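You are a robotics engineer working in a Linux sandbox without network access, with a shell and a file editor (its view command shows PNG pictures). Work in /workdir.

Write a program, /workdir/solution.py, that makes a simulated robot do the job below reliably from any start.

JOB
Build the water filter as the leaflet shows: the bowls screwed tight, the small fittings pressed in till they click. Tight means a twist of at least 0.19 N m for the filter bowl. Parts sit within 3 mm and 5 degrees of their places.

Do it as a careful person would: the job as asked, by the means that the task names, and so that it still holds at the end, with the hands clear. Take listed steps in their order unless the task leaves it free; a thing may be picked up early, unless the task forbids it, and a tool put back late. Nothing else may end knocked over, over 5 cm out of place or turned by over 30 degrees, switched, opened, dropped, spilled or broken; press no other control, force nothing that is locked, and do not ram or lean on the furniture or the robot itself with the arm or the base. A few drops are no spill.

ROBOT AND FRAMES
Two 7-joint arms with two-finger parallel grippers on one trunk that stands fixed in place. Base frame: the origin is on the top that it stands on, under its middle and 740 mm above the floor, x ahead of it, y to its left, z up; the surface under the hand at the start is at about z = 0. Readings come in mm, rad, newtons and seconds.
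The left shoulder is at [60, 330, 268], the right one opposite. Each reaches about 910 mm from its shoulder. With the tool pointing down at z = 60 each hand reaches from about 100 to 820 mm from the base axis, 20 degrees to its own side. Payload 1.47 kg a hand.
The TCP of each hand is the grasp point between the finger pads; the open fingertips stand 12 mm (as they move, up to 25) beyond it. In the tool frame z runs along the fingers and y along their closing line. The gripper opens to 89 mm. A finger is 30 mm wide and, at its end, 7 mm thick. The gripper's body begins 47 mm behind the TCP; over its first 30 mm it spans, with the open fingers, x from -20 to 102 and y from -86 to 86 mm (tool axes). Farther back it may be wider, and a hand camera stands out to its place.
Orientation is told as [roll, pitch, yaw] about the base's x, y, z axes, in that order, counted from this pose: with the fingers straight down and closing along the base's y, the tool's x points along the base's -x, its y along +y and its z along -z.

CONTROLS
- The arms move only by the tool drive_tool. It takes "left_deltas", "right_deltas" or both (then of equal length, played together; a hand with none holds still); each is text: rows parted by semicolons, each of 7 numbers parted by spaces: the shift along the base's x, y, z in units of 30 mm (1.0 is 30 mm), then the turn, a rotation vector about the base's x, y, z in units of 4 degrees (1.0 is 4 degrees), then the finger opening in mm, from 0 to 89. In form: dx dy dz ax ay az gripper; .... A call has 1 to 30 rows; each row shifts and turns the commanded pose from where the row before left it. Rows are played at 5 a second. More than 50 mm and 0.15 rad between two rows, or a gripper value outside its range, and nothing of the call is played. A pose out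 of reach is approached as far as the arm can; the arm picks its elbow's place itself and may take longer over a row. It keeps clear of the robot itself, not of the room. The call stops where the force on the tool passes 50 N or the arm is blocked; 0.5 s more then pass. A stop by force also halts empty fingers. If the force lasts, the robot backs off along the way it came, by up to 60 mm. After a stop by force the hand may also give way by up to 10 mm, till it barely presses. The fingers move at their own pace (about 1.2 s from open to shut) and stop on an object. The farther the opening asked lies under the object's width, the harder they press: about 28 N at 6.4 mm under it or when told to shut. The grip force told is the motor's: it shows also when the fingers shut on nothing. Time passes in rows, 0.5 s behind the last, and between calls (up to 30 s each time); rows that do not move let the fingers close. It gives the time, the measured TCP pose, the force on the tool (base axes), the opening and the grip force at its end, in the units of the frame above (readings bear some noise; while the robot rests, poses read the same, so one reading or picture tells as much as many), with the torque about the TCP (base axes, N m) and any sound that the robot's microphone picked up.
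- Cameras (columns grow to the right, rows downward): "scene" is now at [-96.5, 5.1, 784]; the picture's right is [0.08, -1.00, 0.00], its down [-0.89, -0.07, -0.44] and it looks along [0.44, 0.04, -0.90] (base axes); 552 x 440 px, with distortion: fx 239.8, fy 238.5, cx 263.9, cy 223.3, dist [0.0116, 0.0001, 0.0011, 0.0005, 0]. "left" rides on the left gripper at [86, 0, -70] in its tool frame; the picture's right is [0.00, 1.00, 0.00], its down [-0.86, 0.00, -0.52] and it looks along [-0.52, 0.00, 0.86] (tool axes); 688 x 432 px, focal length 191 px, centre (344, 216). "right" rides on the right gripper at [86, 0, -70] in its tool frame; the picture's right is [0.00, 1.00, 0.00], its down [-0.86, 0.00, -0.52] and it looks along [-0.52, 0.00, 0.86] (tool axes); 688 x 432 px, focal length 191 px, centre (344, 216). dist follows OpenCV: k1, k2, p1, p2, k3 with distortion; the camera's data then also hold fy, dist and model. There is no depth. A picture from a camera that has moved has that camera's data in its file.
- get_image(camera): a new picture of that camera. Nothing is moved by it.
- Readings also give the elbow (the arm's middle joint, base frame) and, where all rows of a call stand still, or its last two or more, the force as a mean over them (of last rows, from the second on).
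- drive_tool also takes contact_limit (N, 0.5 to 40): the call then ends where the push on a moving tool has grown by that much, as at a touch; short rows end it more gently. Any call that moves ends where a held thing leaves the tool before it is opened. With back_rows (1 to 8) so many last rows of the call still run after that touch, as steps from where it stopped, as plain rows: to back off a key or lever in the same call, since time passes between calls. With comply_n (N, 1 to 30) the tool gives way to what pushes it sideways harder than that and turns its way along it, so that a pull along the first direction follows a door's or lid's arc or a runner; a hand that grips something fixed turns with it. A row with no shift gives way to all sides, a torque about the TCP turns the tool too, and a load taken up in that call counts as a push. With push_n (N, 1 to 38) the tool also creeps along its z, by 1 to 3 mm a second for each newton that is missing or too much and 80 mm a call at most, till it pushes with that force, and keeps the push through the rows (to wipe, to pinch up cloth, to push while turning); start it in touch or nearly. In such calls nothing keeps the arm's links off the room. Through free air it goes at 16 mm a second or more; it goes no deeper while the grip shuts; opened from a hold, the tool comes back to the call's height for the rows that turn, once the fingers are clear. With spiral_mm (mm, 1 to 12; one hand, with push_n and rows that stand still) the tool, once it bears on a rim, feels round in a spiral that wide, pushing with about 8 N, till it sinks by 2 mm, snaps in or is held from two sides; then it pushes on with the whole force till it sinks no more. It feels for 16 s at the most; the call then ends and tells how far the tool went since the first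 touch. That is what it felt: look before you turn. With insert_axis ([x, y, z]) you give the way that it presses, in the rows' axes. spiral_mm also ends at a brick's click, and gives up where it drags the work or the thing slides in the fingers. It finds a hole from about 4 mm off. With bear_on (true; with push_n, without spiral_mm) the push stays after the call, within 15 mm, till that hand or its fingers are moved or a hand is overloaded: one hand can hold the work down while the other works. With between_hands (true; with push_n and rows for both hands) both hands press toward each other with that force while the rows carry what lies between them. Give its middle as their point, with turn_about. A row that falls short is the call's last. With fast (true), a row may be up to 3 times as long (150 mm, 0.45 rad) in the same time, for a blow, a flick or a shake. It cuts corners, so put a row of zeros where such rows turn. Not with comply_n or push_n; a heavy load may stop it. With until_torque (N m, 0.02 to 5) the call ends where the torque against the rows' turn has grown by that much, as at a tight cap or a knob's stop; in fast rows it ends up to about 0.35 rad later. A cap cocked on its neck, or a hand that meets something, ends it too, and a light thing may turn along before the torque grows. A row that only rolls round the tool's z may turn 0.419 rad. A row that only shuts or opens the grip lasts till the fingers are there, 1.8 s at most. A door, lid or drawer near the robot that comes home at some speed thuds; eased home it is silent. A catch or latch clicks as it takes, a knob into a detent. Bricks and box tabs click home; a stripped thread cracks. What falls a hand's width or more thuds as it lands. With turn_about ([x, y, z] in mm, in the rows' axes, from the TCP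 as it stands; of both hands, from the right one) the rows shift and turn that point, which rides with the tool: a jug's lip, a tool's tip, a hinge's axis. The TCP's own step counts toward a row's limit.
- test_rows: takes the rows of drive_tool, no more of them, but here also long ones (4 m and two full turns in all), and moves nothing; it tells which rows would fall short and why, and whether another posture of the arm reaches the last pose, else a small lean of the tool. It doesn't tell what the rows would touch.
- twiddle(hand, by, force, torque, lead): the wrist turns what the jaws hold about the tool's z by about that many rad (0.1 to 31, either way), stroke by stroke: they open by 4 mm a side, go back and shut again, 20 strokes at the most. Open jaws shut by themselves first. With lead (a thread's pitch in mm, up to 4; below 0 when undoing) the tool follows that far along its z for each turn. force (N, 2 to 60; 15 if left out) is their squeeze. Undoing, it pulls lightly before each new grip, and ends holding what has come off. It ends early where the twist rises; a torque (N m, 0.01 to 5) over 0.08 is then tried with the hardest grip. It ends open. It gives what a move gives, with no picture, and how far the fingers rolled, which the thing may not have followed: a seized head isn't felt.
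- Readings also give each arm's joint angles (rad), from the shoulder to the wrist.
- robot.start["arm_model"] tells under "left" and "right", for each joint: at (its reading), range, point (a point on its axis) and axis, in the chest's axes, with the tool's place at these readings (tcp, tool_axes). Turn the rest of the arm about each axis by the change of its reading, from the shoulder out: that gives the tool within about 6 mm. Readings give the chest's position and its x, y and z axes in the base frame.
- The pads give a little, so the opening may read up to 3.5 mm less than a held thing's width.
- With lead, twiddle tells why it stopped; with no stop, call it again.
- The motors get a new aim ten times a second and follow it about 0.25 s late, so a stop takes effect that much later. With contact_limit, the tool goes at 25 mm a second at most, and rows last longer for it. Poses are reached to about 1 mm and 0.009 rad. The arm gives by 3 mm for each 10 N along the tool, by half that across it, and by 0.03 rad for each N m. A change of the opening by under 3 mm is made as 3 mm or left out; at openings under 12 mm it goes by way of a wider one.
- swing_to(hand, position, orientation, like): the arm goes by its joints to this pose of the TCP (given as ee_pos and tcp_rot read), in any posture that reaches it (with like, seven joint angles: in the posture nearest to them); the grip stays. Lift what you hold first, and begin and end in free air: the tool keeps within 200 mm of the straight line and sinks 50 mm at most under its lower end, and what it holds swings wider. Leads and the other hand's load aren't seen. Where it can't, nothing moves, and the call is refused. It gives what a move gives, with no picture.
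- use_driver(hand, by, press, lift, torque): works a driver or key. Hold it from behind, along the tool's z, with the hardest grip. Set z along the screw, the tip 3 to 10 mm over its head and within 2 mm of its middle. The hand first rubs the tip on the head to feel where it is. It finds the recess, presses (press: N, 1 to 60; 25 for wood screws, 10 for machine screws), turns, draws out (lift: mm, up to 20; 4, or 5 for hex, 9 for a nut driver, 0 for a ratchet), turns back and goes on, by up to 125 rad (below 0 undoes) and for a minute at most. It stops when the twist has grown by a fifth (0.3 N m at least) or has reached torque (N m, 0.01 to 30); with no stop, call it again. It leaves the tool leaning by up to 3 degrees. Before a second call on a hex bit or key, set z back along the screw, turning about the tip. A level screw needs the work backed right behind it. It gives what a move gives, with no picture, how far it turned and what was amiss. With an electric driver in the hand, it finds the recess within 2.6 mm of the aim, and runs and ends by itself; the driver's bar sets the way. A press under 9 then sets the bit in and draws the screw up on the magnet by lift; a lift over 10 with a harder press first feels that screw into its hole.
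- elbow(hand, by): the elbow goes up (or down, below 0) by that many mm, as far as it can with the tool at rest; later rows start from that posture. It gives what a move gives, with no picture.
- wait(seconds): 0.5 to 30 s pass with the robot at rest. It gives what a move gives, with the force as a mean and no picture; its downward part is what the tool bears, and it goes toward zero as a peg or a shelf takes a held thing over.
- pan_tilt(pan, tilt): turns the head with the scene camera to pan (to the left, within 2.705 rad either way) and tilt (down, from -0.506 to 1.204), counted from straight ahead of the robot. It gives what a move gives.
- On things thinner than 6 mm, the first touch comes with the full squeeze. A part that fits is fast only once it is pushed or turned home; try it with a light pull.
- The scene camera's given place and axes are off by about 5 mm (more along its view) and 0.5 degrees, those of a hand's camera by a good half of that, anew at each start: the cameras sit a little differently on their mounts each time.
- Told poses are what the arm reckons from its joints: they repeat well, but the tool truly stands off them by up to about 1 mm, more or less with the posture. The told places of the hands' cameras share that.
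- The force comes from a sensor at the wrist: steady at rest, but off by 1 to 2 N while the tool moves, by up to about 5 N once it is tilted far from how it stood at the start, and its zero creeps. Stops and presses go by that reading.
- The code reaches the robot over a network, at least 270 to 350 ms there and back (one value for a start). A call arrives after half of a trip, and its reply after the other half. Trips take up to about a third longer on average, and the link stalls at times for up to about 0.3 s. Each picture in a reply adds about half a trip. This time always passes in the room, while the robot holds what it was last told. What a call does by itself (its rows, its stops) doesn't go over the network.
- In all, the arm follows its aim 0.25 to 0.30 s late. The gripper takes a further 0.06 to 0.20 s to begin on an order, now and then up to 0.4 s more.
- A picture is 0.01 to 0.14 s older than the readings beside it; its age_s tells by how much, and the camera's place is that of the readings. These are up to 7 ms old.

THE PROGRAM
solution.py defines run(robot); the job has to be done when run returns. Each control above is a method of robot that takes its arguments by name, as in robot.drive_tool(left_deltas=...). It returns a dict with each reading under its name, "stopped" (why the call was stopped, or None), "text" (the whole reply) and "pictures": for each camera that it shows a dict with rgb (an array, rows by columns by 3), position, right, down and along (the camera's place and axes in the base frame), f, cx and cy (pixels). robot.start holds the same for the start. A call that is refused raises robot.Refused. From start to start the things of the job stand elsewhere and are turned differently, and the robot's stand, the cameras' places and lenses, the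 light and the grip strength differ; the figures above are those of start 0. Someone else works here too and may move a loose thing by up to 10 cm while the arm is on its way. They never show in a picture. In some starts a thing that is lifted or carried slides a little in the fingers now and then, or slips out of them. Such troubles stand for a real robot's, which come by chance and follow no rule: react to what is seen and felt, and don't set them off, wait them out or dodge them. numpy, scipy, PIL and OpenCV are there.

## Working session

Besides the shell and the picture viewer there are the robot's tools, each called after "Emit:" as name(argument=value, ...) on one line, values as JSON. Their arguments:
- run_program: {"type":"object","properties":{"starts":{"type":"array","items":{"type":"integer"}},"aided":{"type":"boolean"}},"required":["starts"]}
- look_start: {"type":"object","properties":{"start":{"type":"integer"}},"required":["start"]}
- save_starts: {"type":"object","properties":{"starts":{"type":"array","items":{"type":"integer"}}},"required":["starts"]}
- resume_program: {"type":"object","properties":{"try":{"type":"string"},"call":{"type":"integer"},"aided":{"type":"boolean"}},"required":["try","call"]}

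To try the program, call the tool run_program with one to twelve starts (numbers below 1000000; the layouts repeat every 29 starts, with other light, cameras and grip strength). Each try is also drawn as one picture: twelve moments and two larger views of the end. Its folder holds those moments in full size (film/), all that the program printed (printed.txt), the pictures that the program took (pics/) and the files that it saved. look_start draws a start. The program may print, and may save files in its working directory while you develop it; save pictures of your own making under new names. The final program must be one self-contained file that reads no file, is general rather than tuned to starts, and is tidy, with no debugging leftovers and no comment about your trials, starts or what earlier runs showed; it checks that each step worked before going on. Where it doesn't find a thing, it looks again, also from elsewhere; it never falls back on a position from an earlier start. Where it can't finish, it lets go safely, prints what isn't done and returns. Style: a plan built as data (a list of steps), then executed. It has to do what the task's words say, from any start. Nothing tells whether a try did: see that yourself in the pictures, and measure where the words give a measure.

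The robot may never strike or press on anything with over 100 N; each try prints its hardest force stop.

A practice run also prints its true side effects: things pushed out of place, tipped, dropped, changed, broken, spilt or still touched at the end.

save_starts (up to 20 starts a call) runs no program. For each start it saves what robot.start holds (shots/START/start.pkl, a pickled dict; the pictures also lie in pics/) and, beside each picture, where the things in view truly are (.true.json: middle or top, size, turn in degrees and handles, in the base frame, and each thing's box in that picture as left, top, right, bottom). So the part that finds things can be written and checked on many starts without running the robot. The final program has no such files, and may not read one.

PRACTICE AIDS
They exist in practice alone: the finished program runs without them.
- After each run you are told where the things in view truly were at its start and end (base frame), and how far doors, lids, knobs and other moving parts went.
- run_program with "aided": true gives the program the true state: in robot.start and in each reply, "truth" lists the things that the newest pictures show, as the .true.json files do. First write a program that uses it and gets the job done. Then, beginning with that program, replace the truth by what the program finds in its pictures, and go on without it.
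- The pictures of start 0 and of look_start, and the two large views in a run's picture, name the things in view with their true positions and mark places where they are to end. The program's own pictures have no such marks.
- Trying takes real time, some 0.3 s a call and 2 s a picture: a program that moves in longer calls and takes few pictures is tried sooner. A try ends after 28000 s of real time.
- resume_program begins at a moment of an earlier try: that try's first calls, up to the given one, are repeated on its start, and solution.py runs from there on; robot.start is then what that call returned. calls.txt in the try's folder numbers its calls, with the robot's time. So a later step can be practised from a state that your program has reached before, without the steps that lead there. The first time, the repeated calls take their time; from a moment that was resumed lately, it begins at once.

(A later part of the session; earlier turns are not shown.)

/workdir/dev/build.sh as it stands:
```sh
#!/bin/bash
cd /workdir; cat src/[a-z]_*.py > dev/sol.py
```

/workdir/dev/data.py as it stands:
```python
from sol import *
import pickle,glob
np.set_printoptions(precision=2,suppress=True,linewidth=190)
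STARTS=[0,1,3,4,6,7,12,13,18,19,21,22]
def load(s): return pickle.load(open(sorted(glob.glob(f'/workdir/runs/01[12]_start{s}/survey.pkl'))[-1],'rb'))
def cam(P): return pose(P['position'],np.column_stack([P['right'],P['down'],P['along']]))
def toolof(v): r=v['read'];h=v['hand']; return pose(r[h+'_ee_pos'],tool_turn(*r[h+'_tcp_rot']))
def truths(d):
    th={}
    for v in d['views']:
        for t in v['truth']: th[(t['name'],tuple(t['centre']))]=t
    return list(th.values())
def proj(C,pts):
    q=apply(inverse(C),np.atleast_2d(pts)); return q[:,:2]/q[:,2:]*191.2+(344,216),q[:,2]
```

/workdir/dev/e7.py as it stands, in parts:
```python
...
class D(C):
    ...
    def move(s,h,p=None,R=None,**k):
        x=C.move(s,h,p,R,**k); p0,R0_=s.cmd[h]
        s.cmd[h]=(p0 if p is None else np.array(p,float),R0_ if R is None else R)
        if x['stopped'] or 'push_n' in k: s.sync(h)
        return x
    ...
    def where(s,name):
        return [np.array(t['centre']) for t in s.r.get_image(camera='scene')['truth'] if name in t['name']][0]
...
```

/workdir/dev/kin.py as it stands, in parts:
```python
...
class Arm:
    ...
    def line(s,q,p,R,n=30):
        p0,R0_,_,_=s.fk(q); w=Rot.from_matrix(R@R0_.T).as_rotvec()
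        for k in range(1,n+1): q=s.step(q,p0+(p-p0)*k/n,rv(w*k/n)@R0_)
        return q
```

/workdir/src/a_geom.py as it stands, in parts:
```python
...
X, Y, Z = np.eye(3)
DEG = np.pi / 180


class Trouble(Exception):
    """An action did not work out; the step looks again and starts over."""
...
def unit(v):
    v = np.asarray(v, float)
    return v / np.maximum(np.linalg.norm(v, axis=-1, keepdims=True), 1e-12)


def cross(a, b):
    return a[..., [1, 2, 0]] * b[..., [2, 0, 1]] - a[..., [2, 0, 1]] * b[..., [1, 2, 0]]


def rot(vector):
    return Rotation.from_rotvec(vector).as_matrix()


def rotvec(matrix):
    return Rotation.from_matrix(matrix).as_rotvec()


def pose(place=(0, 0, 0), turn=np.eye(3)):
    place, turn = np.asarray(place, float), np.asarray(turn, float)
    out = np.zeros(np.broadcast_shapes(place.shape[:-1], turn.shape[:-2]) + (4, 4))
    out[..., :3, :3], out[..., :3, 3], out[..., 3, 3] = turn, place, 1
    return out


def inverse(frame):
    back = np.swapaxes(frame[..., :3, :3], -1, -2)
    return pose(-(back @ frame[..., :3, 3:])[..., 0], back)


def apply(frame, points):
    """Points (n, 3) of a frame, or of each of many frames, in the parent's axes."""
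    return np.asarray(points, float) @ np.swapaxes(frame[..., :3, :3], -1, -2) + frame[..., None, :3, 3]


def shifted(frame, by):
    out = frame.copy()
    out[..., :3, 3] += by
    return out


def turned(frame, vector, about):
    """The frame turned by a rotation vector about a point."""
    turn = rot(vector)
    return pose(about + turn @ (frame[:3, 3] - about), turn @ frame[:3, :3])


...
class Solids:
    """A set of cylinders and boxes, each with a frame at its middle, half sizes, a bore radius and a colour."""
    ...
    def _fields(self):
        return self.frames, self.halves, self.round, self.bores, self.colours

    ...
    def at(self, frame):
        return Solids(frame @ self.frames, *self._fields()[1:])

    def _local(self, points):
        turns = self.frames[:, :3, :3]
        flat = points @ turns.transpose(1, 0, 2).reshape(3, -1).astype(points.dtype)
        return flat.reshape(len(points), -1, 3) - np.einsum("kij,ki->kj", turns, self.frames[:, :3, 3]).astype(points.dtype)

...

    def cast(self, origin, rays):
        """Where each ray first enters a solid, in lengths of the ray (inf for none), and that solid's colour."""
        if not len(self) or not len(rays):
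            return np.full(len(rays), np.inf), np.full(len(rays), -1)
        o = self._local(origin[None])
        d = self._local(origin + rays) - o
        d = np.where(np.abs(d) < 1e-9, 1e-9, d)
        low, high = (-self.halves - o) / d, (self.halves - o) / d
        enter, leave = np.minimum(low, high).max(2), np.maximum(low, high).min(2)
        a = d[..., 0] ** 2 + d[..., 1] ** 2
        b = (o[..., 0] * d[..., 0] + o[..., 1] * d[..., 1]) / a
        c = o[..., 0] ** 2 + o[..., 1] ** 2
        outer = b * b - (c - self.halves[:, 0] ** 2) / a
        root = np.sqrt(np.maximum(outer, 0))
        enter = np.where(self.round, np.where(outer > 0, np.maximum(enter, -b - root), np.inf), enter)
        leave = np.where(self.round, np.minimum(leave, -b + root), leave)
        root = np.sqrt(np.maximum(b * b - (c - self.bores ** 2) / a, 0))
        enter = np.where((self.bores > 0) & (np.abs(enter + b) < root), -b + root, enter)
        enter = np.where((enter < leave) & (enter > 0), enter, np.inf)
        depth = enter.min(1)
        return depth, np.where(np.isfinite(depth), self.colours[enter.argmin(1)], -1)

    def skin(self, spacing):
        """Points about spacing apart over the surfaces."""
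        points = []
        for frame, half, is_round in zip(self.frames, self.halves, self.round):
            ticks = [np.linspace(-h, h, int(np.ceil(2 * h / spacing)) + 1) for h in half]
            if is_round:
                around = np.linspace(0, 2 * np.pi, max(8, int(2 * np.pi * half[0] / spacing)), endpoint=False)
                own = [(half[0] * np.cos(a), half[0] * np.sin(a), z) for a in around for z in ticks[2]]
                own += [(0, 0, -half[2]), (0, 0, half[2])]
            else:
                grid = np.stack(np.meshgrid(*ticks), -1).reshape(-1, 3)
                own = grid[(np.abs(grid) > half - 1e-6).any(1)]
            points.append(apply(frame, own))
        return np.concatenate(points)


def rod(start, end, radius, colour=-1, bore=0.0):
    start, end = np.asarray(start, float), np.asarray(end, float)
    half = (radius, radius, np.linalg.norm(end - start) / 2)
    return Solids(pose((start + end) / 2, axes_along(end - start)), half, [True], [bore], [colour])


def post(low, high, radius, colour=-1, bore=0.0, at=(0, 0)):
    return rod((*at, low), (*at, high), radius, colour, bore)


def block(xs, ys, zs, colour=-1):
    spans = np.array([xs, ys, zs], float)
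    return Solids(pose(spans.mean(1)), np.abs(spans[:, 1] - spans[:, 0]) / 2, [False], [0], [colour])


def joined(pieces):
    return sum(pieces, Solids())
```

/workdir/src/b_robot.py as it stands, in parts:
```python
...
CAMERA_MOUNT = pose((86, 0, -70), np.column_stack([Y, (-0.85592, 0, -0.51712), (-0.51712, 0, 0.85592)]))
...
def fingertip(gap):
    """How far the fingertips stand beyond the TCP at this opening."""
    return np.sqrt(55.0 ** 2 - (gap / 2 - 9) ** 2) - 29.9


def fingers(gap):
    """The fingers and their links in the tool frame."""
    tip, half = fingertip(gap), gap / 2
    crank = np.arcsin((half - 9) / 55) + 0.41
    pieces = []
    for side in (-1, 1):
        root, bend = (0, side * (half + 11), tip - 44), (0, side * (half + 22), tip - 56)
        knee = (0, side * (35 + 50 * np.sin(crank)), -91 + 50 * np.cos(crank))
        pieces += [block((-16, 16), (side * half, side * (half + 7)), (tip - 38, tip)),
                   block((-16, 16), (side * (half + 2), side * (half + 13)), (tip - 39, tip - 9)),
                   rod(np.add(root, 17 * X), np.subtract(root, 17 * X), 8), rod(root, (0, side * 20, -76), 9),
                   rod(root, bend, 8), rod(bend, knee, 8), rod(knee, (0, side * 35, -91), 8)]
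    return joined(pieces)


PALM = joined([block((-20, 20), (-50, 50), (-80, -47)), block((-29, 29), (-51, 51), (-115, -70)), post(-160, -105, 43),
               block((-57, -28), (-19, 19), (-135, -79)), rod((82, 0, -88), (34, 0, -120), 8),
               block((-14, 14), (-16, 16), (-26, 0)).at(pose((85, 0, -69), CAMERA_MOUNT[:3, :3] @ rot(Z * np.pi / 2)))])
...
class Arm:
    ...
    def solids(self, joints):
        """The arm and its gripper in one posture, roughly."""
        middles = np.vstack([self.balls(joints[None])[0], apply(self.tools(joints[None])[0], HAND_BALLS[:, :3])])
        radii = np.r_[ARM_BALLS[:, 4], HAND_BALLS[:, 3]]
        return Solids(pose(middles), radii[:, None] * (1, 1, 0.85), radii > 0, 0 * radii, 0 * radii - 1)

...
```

View /tmp/m.png

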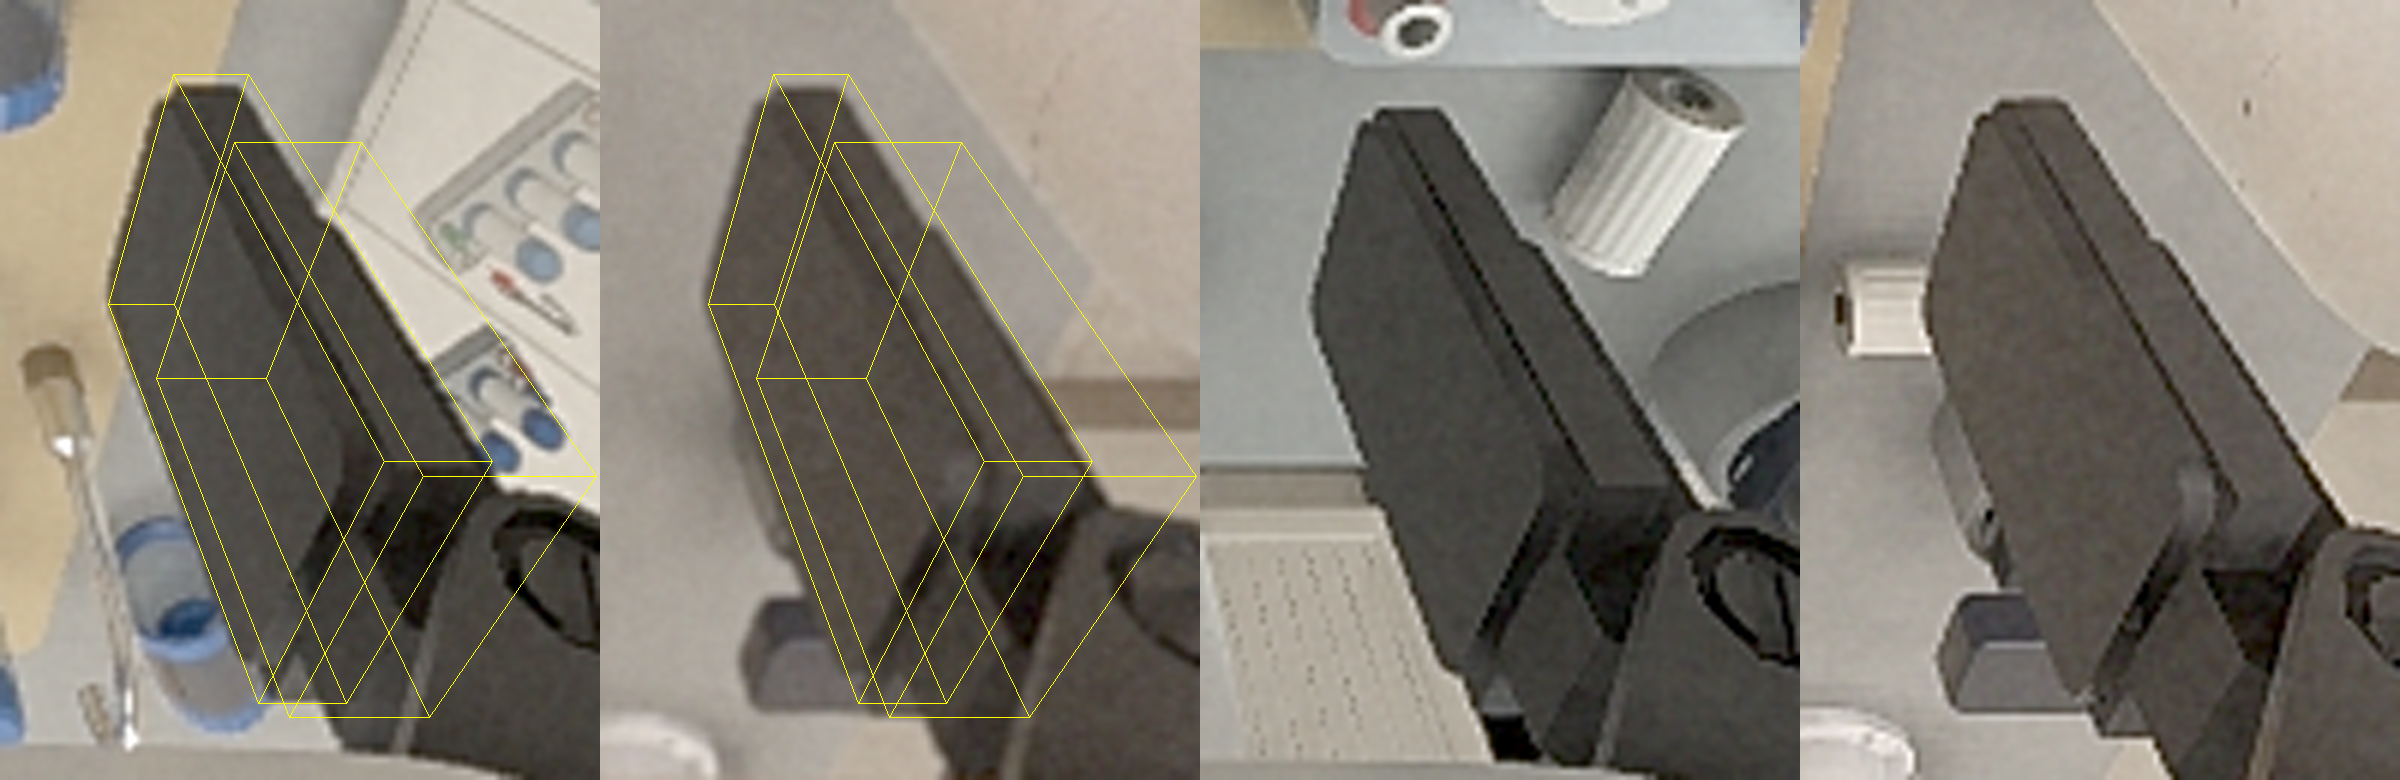

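```bash
cd /workdir; python - <<'E'
s=open('src/a_geom.py').read()
s=s.replace('''DEG = np.pi / 180
''','''DEG = np.pi / 180
GREY, BEIGE, STEEL, WHITE, BLACK, BLUE, RED, GREEN, ORANGE, CHROME, GLASS = range(11)
UNKNOWN = -1
''')
old=s[s.index("    def cast(self"):s.index("    def skin(self")]
new='''    def cast(self, origin, rays):
        """Where each ray first enters a solid, in lengths of the ray, and that solid's number (inf and -1 for none)."""
        heading, offsets = unit(rays.mean(0)), self.frames[:, :3, 3] - origin
        ranges, sizes = np.linalg.norm(offsets, axis=1) + 1e-9, np.linalg.norm(self.halves, axis=1)
        cone = np.arccos(min((unit(rays) @ heading).min(), 1)) + np.arcsin(np.minimum(sizes / ranges, 1))
        numbers = np.flatnonzero((ranges < sizes) | (np.arccos(np.clip(offsets @ heading / ranges, -1, 1)) < cone))
        if not len(numbers):
            return np.full(len(rays), np.inf), np.full(len(rays), -1)
        near = self[numbers]
        o = near._local(origin[None])
        d = near._local(origin + rays) - o
        d[np.abs(d) < 1e-9] = 1e-9
        middle, half = -o / d, near.halves / np.abs(d)
        enter, leave = (np.moveaxis(bound, 2, 0) for bound in (middle - half, middle + half))
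        enter, leave = np.maximum(np.maximum(*enter[:2]), enter[2]), np.minimum(np.minimum(*leave[:2]), leave[2])
        a = d[..., 0] ** 2 + d[..., 1] ** 2
        b = (o[..., 0] * d[..., 0] + o[..., 1] * d[..., 1]) / a
        c = o[..., 0] ** 2 + o[..., 1] ** 2
        root = np.sqrt(np.maximum(b * b - (c - near.halves[:, 0] ** 2) / a, 0))
        enter = np.where(near.round, np.maximum(enter, -b - root), enter)
        leave = np.where(near.round, np.minimum(leave, -b + root), leave)
        root = np.sqrt(np.maximum(b * b - (c - near.bores ** 2) / a, 0))
        enter = np.where((near.bores > 0) & (np.abs(enter + b) < root), root - b, enter)
        enter = np.where((enter < leave) & (enter > 0), enter, np.inf)
        depth = enter.min(1)
        return depth, np.where(np.isfinite(depth), numbers[enter.argmin(1)], -1)

    def outline(self, eye, spacing):
        """Points along the edges and the flanks as seen from the eye, and their directions."""
        points, ways = [], []
        for frame, half, is_round, bore in zip(self.frames, self.halves + 0.03, self.round, self.bores):
            own, lines = [], []
            if is_round:
                for radius in (half[0], bore - 0.03)[:1 + (bore > 0)]:
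                    around = np.linspace(0, 2 * np.pi, max(8, int(2 * np.pi * radius / spacing)), endpoint=False)
                    ring = np.column_stack([np.cos(around), np.sin(around), 0 * around])
                    own += [(radius * ring + z * Z, ring[:, [1, 0, 2]] * (-1, 1, 0)) for z in (-half[2], half[2])]
                x, y, _ = (eye - frame[:3, 3]) @ frame[:3, :3]
                if np.hypot(x, y) > half[0]:
                    flanks = np.arctan2(y, x) + np.array([-1, 1]) * np.arccos(half[0] / np.hypot(x, y))
                    lines = [(half[0] * np.array([np.cos(a), np.sin(a), 0]), 2) for a in flanks]
            else:
                lines = [(half * np.roll((0, a, b), k), k) for k in range(3) for a in (-1, 1) for b in (-1, 1)]
            for middle, k in lines:
                count = min(int(2 * half[k] / spacing + 0.5), 50)
                way = np.tile(np.eye(3)[k], (count, 1))
                own.append((middle + way * half[k] * ((2 * np.arange(count)[:, None] + 1) / max(count, 1) - 1), way))
            points.append(apply(frame, np.concatenate([pair[0] for pair in own])))
            ways.append(np.concatenate([pair[1] for pair in own]) @ frame[:3, :3].T)
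        return np.concatenate(points), np.concatenate(ways)

'''
s=s.replace(old,new)
s=s.replace('''    def _local(self, points):''','''    def grown(self, by):
        return Solids(self.frames, np.maximum(self.halves + by, 0.1), *self._fields()[2:])

    def _local(self, points):''')
s=s.replace("colour=-1","colour=UNKNOWN")
s=s.replace('''def joined(pieces):''','''def slab(half_x, half_y, zs, corner, colour):
    """A block with rounded corners."""
    x, y = half_x - corner, half_y - corner
    return joined([block((-half_x, half_x), (-y, y), zs, colour), block((-x, x), (-half_y, half_y), zs, colour)]
                  + [post(*zs, corner, colour, at=(a * x, b * y)) for a in (-1, 1) for b in (-1, 1)])


def joined(pieces):''')
open('src/a_geom.py','w').write(s)

s=open('src/b_robot.py').read()
old=s[s.index("def fingers(gap):"):s.index("PALM = ")]
new='''def pads(gap):
    """The ends of the fingers in the tool frame."""
    tip, half = fingertip(gap), gap / 2
    return joined(block((-15, 15), (side * half, side * (half + 2)), (tip - 37, tip), BLACK)
                  + block((-16, 16), (side * (half + 2), side * (half + 7)), (tip - 38, tip), BLACK)
                  + block((-8, 8), (side * (half + 6), side * (half + 13)), (tip - 40, tip - 9), BLACK) for side in (-1, 1))


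def finger_links(gap):
    tip, half = fingertip(gap), gap / 2
    crank = np.arcsin((half - 9) / 55) + 0.41
    pieces = []
    for side in (-1, 1):
        root, bend = (0, side * (half + 11), tip - 44), (0, side * (half + 22), tip - 56)
        knee = (0, side * (35 + 50 * np.sin(crank)), -91 + 50 * np.cos(crank))
        pieces += [rod(np.add(root, 17 * X), np.subtract(root, 17 * X), 8, BLACK), rod(root, (0, side * 20, -76), 9, BLACK),
                   rod(root, bend, 8, BLACK), rod(bend, knee, 8, BLACK), rod(knee, (0, side * 35, -91), 8, BLACK)]
    return joined(pieces)


def fingers(gap):
    return pads(gap) + finger_links(gap)


'''
s=s.replace(old,new)
s=s.replace("0 * radii, 0 * radii - 1)","0 * radii, 0 * radii + UNKNOWN)")
open('src/b_robot.py','w').write(s)
E
cat > src/c_parts.py <<'E'
# ---------------------------------------------------------------------------------------------------- the things

UPRIGHT, UPSIDE_DOWN = np.eye(3), rot(np.pi * X)
ON_SIDE, ON_OTHER_SIDE = rot(np.pi / 2 * X), rot(-np.pi / 2 * X)


def cartridge_shape(colour):
    return post(0, 72, 17.3, colour, bore=7.5)


def spout_shape():
    bend = [(26 * (np.cos(a) - 1), 0, 103 + 26 * np.sin(a)) for a in np.linspace(0, np.pi, 7)]
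    course = [(0, 0, 32), *bend, (-52, 0, 90)]
    return joined([post(0, 14, 4.8, CHROME), post(14, 30, 10, CHROME)] + [rod(a, b, 5, CHROME) for a, b in zip(course, course[1:])])


BOWL_SHAPE = post(80, 98, 28.3, BLUE) + post(0, 14, 28.5, BLUE, bore=25.5) + post(14, 80, 27, GLASS, bore=25.5)
STOPPER_SHAPE = post(14, 30, 9.5, RED) + post(30, 32, 7.5, RED) + post(0, 14, 4.8, RED)
ELBOW_SHAPE = joined([post(14, 38, 7.7, BLUE), post(38, 40, 6, BLUE), rod((0, 0, 31), (-23, 0, 31), 7.8, BLUE),
                      rod((-23, 0, 31), (-28, 0, 31), 6.8, WHITE), post(0, 14, 4.8, WHITE)])
KNOB_SHAPE = post(0, 19, 13, GREEN) + post(19, 22, 11, GREEN)

SEATS = {WHITE: (0, 87.5), BLACK: (0, 0), ORANGE: (0, -87.5)}
RED_SOCKET, BLUE_SOCKET, SPOUT_SOCKET, KNOB_SHAFT = (-22, 142), (22, 142), (22, -142), (-22, -142)
BASE_SHAPE = joined(
    [post(30, 31, 15, RED, at=RED_SOCKET), post(30, 31, 15, BLUE, at=BLUE_SOCKET), slab(48, 165, (0, 30), 15, STEEL),
     post(30, 33, 10.5, UNKNOWN, at=KNOB_SHAFT), post(33, 50, 3, UNKNOWN, at=KNOB_SHAFT)]
    + [post(30, 46, 10, WHITE, bore=5.5, at=place) for place in (RED_SOCKET, BLUE_SOCKET, SPOUT_SOCKET)]
    + [post(30, 43, 24, WHITE, at=place) + post(43, 44, 22, colour, at=place) + post(44, 62, 6, WHITE, at=place)
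       for colour, place in SEATS.items()])

HOLDERS = ((-60, 286), (60, 275), (95, -85))
BOARD_SHAPE = slab(130, 330, (0, 8), 15, BEIGE) + joined(post(8, 24, 10, BEIGE, bore=5.3, at=place) for place in HOLDERS)
LEAFLET_SHAPE = block((0, 1), (-210, 210), (0, 297), WHITE).at(pose(turn=rot(0.47 * Y)))
E
cat > src/d_vision.py <<'E'
# ---------------------------------------------------------------------------------------------------- pictures

# For each plain colour, the mean and the spread of log brightness, red over green and green over blue, against the table.
SHADES = np.array([
    ((-0.05, 0.00, 0.00), (0.22, 0.018, 0.025)), ((0.00, 0.08, 0.17), (0.28, 0.022, 0.040)),
    ((0.12, -0.025, -0.035), (0.20, 0.015, 0.020)), ((0.38, 0.005, 0.005), (0.18, 0.018, 0.025)),
    ((-0.95, 0.01, -0.02), (0.35, 0.030, 0.040)), ((-0.30, -0.24, -0.26), (0.35, 0.120, 0.080)),
    ((-0.45, 0.52, 0.00), (0.30, 0.110, 0.070)), ((-0.50, -0.36, 0.26), (0.30, 0.120, 0.070)),
    ((-0.20, 0.28, 0.42), (0.35, 0.050, 0.100))], np.float32)
Fit = namedtuple("Fit", "pose match seen")
Edges = namedtuple("Edges", "points normals pixels found")


def likeness(rgb):
    """How likely pixels, scaled so that the table is 1, show each plain colour; the colour is the first axis."""
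    r, g, b = np.moveaxis(rgb + np.float32(0.06), -1, 0)
    features = np.log((r + g + b) / 3.18), (r - g) / (r + g), (g - b) / (g + b)
    odds = np.empty((len(SHADES), *r.shape), np.float32)
    for colour, (means, spreads) in enumerate(SHADES):
        off = 1 + sum(((feature - mean) / spread) ** 2 for feature, mean, spread in zip(features, means, spreads)) / 7
        odds[colour] = 1 / (off * off) ** 2 / off / spreads.prod()
    return odds / odds.sum(0)


def firmness(shifts, turns, axes=np.eye(3)):
    """How firmly a guessed pose is held, from its likely errors along and about the axes."""
    both = np.kron(np.eye(2), axes)
    return both @ np.diag(1 / np.r_[np.broadcast_to(shifts, 3), np.broadcast_to(turns, 3)] ** 2) @ both.T


class View:
    """A hand camera's picture, with the robot's own parts that may show in it."""

    def __init__(self, picture, frame, robot):
        self.rgb, self.f, self.centre = picture["rgb"], picture["f"], np.array([picture["cx"], picture["cy"]]) - 0.5
        self.frame, self.robot = frame, robot
        self.size = np.array(self.rgb.shape[1::-1])
        sample = cv2.blur(self.rgb[:self.size[1] * 2 // 3], (5, 5))[::4, ::4].reshape(-1, 3).astype(np.float32) + 1
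        sample = sample[sample.mean(1) > 0.6 * np.median(sample)]
        tint = np.abs(np.log(sample[:, 0] / sample[:, 2]) - 0.1) + np.abs(np.log(sample[:, 0] / sample[:, 1]) - 0.04)
        self.table = np.median(sample[tint <= max(np.quantile(tint, 0.25), 0.2)], 0)
        self._maps = None

    eye = property(lambda self: self.frame[:3, 3])

    def project(self, points):
        local = (points - self.eye) @ self.frame[:3, :3]
        return self.centre + self.f * local[..., :2] / np.maximum(local[..., 2:], 1), local[..., 2]

    def rays(self, pixels):
        return (pixels - self.centre) / self.f @ self.frame[:3, :2].T + self.frame[:3, 2]

    def shows(self, points, margin=3):
        pixels, depth = self.project(points)
        return (depth > 15) & (pixels > margin).all(-1) & (pixels < self.size - 1 - margin).all(-1)

    def sample(self, pixels):
        x, y = np.moveaxis(pixels.astype(np.float32), -1, 0)
        return cv2.remap(self.rgb, x, y, cv2.INTER_LINEAR, borderMode=cv2.BORDER_REPLICATE) / self.table

    def map_of(self, colour):
        """The likeness of every pixel to a colour; chrome shows as a crowd of edges."""
        if self._maps is None:
            smooth = cv2.GaussianBlur(self.rgb / self.table, (0, 0), 0.8)
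            shade = np.log(smooth + np.float32(0.1))
            busy = sum(np.abs(cv2.Sobel(shade, -1, *order)) for order in ((1, 0), (0, 1))).mean(2)
            busy = np.clip(cv2.GaussianBlur(busy, (0, 0), 2) * 1.6 - 0.25, 0, 1)
            self._maps = (255 * np.concatenate([likeness(smooth), busy[None]])).astype(np.uint8)
        return self._maps[colour] / np.float32(255)

    def cover(self, solids, margin=2):
        """Which pixels the solids cover."""
        mask = np.zeros(self.size[::-1], np.uint8)
        for k in range(len(solids)):
            pixels, depth = self.project(solids[k:k + 1].skin(max(solids.halves[k].max() / 4, solids.halves[k].min() / 2)))
            if (depth > 5).sum() > 2:
                cv2.fillConvexPoly(mask, cv2.convexHull(np.clip(pixels[depth > 5], -9000, 9000).round().astype(np.int32)), 1)
        return cv2.dilate(mask, np.ones((2 * margin + 1,) * 2, np.uint8)) > 0

    def edges(self, own, scene, reach):
        """Follows the visible outline of the solids and finds the picture's edge within reach pixels of each point."""
        distance = max(np.linalg.norm(own.frames[:, :3, 3] - self.eye, axis=1).min(), 60)
        points, ways = own.outline(self.eye, 2.5 * distance / self.f)
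        inside = self.shows(points, 4)
        if inside.sum() < 5:
            return None
        points, ways = points[inside], ways[inside]
        pixels, depth = self.project(points)
        normals = unit(self.project(points + 0.1 * ways)[0] - pixels)[:, ::-1] * (-1, 1)
        all_ = own + scene[scene.colours != GLASS] + self.robot
        hits, numbers = all_.cast(self.eye, self.rays(np.concatenate([pixels - 1.2 * normals, pixels + 1.2 * normals, pixels])))
        numbers = numbers.reshape(3, -1)[:2]
        colours = np.where(numbers < 0, UNKNOWN, all_.colours[numbers])
        is_own = (numbers >= 0) & (numbers < len(own)) & (colours != UNKNOWN)
        keep = (hits[-len(depth):] > depth - 1.5) & (colours[0] != colours[1]) & is_own.any(0)
        if keep.sum() < 5:
            return None
        points, pixels, normals, colours = points[keep], pixels[keep], normals[keep], colours[:, keep]
        offsets, found = self._search(pixels, normals, colours, reach)
        return Edges(points, normals, pixels + offsets[:, None] * normals, found)

    def _search(self, pixels, normals, colours, reach):
        """Where along each normal the first colour gives way to the second, and whether it does."""
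        steps, lines = np.arange(-reach - 2.5, reach + 3), np.arange(len(pixels))
        rgb = self.sample(pixels[:, None] + steps[:, None] * normals[:, None])
        like = np.concatenate([likeness(rgb), np.zeros((2, *rgb.shape[:2]), np.float32)])
        lead = like[colours[0], lines] - like[colours[1], lines]
        count = 2 * reach + 1
        contrast = sum(weight * lead[:, k:k + count] for k, weight in enumerate((0.25, 0.4, 0.35, -0.35, -0.4, -0.25)))
        shade = np.log(rgb + 0.1)
        change = sum(weight * shade[:, k + 1:k + 1 + count] for k, weight in enumerate((0.5, 0.5, -0.5, -0.5)))
        steepness = np.linalg.norm(change, axis=2)
        shiny = (colours == CHROME).any(0)[:, None]
        response = np.where(shiny, 1.2, 0.5 * np.clip(contrast / 0.2, 0, 1)) * steepness / (steepness + 0.3) + np.minimum(contrast, 1) * ~shiny
        best = (response - 0.2 * (np.arange(-reach, reach + 1) / reach) ** 2).argmax(1)
        slopes = (rgb[:, :-1] - rgb[:, 1:])[lines[:, None], best[:, None] + np.arange(5)]
        slopes = np.maximum(np.einsum("nkc,nc->nk", slopes, unit(change[lines, best])), 0)
        slopes = np.maximum(slopes - 0.2 * slopes.max(1, keepdims=True), 0) + 1e-6
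        return best - reach + slopes @ np.arange(-2, 3) / slopes.sum(1), response[lines, best] > 0.35

    def misfit(self, edges, points):
        """How many pixels the found edges lie from the points, and how that changes as the points move."""
        pixels, depth = self.project(points)
        slant = ((pixels - self.centre) * edges.normals).sum(1) / self.f
        rates = np.column_stack([edges.normals, -slant]) @ self.frame[:3, :3].T * (self.f / np.maximum(depth, 1))[:, None]
        return ((edges.pixels - pixels) * edges.normals).sum(1), rates


def fit(shape, guess, views, scene, firm, reaches=(8, 4, 2), pivot=None):
    """Moves a shape from a guessed pose till its outline lies on the edges in the views."""
    shape = shape[shape.colours != GLASS]
    pivot = shape.frames[:, :3, 3].mean(0) if pivot is None else pivot
    place, traced = guess, []
    for reach in reaches:
        traced = [(view, view.edges(shape.at(place), scene, reach)) for view in views]
        traced = [(view, edges, apply(inverse(place), edges.points)) for view, edges in traced if edges]
        for scale in (0.6 * reach, 0.35 * reach, 0.25 * reach):
            middle = apply(place, [pivot])[0]
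            away = np.r_[middle - apply(guess, [pivot])[0], rotvec(place[:3, :3] @ guess[:3, :3].T)]
            gram, pull = firm.copy(), -firm @ away
            for view, edges, local in traced:
                points = apply(place, local)
                errors, rates = view.misfit(edges, points)
                rates = np.hstack([rates, cross(points - middle, rates)])
                weights = edges.found / (1 + (errors / scale) ** 2) * min(1, 30 / len(errors)) / max(scale, 0.7) ** 2
                gram, pull = gram + rates.T * weights @ rates, pull + rates.T @ (weights * errors)
            step = np.linalg.solve(gram, pull)
            place = shifted(turned(place, step[3:], middle), step[:3])
    hits = [edges.found & (np.abs(view.misfit(edges, apply(place, local))[0]) < 1.2) for view, edges, local in traced]
    seen = sum(map(len, hits))
    return Fit(place, sum(map(np.sum, hits)) / (seen + 3), seen)
E
bash dev/build.sh; cd dev; cat >> data.py <<'E'
TABLE=block((-200,800),(-700,750),(-20,0),GREY)
def mkview(v,arms=None,mount=CAMERA_MOUNT,told=False):
    T=cam(v['P'])@inverse(CAMERA_MOUNT) if told else toolof(v); r=v['read']
    rob=(fingers(r[v['hand']+'_finger_gap'])+PALM[:2]).at(T)
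    w=View(v['P'],T@mount,rob); w.tool=T; w.hand=v['hand']; return w
def show(view,own,scene,reach=3,K=4,pad=12,size=None):
    own=own[own.colours!=GLASS]; e=view.edges(own,scene,reach)
    uv,_=view.project(own.skin(10)); c=(uv.max(0)+uv.min(0))/2; r=(uv.max(0)-uv.min(0)).max()/2+pad
    if size: K=size/(2*r)
    M=np.array([[K,0,K*(r-c[0])],[0,K,K*(r-c[1])]]); n=size or int(2*r*K)
    im=cv2.warpAffine(view.rgb,M,(n,n),flags=cv2.INTER_CUBIC)
    if e:
        for p,q,f in zip(view.project(e.points)[0],e.pixels,e.found):
            a=tuple((M@[*p,1]).round().astype(int)); b=tuple((M@[*q,1]).round().astype(int))
            if f: cv2.line(im,a,b,(255,0,255),1)
            cv2.circle(im,a,1,(0,255,0) if f else (255,0,0),-1)
    return im
def tile(ims,cols,name='/tmp/m.png'):
    ims=list(ims)+[ims[0]*0]*(-len(ims)%cols)
    cv2.imwrite(name,np.vstack([np.hstack(ims[k:k+cols]) for k in range(0,len(ims),cols)])[:,:,::-1])
E
python - <<'E'
from data import *
pal=np.array([(110,110,110),(200,170,110),(130,160,190),(255,255,255),(0,0,0),(0,60,255),(255,0,0),(0,200,0),(255,130,0)],np.float32)
o=[]
for s,k in ((3,0),(6,2),(13,1),(21,5),(12,5),(7,5)):
    w=mkview(load(s)['views'][k]); t=time.time(); m=np.stack([w.map_of(c) for c in range(9)],-1); print(w.table,time.time()-t)
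    o+=[w.rgb[:300],(m@pal).astype(np.uint8)[:300],np.dstack([(w.map_of(CHROME)*255).astype(np.uint8)[:300]]*3)]
tile(o,3)
E
```

```text
[129. 120. 102.] 0.25954651832580566
[142. 132. 121.] 0.10003805160522461
[109. 109. 102.] 0.2616391181945801
[116. 113. 107.] 0.2434859275817871
[151. 144. 135.] 0.06709027290344238
[129. 118. 106.] 0.08676981925964355
```

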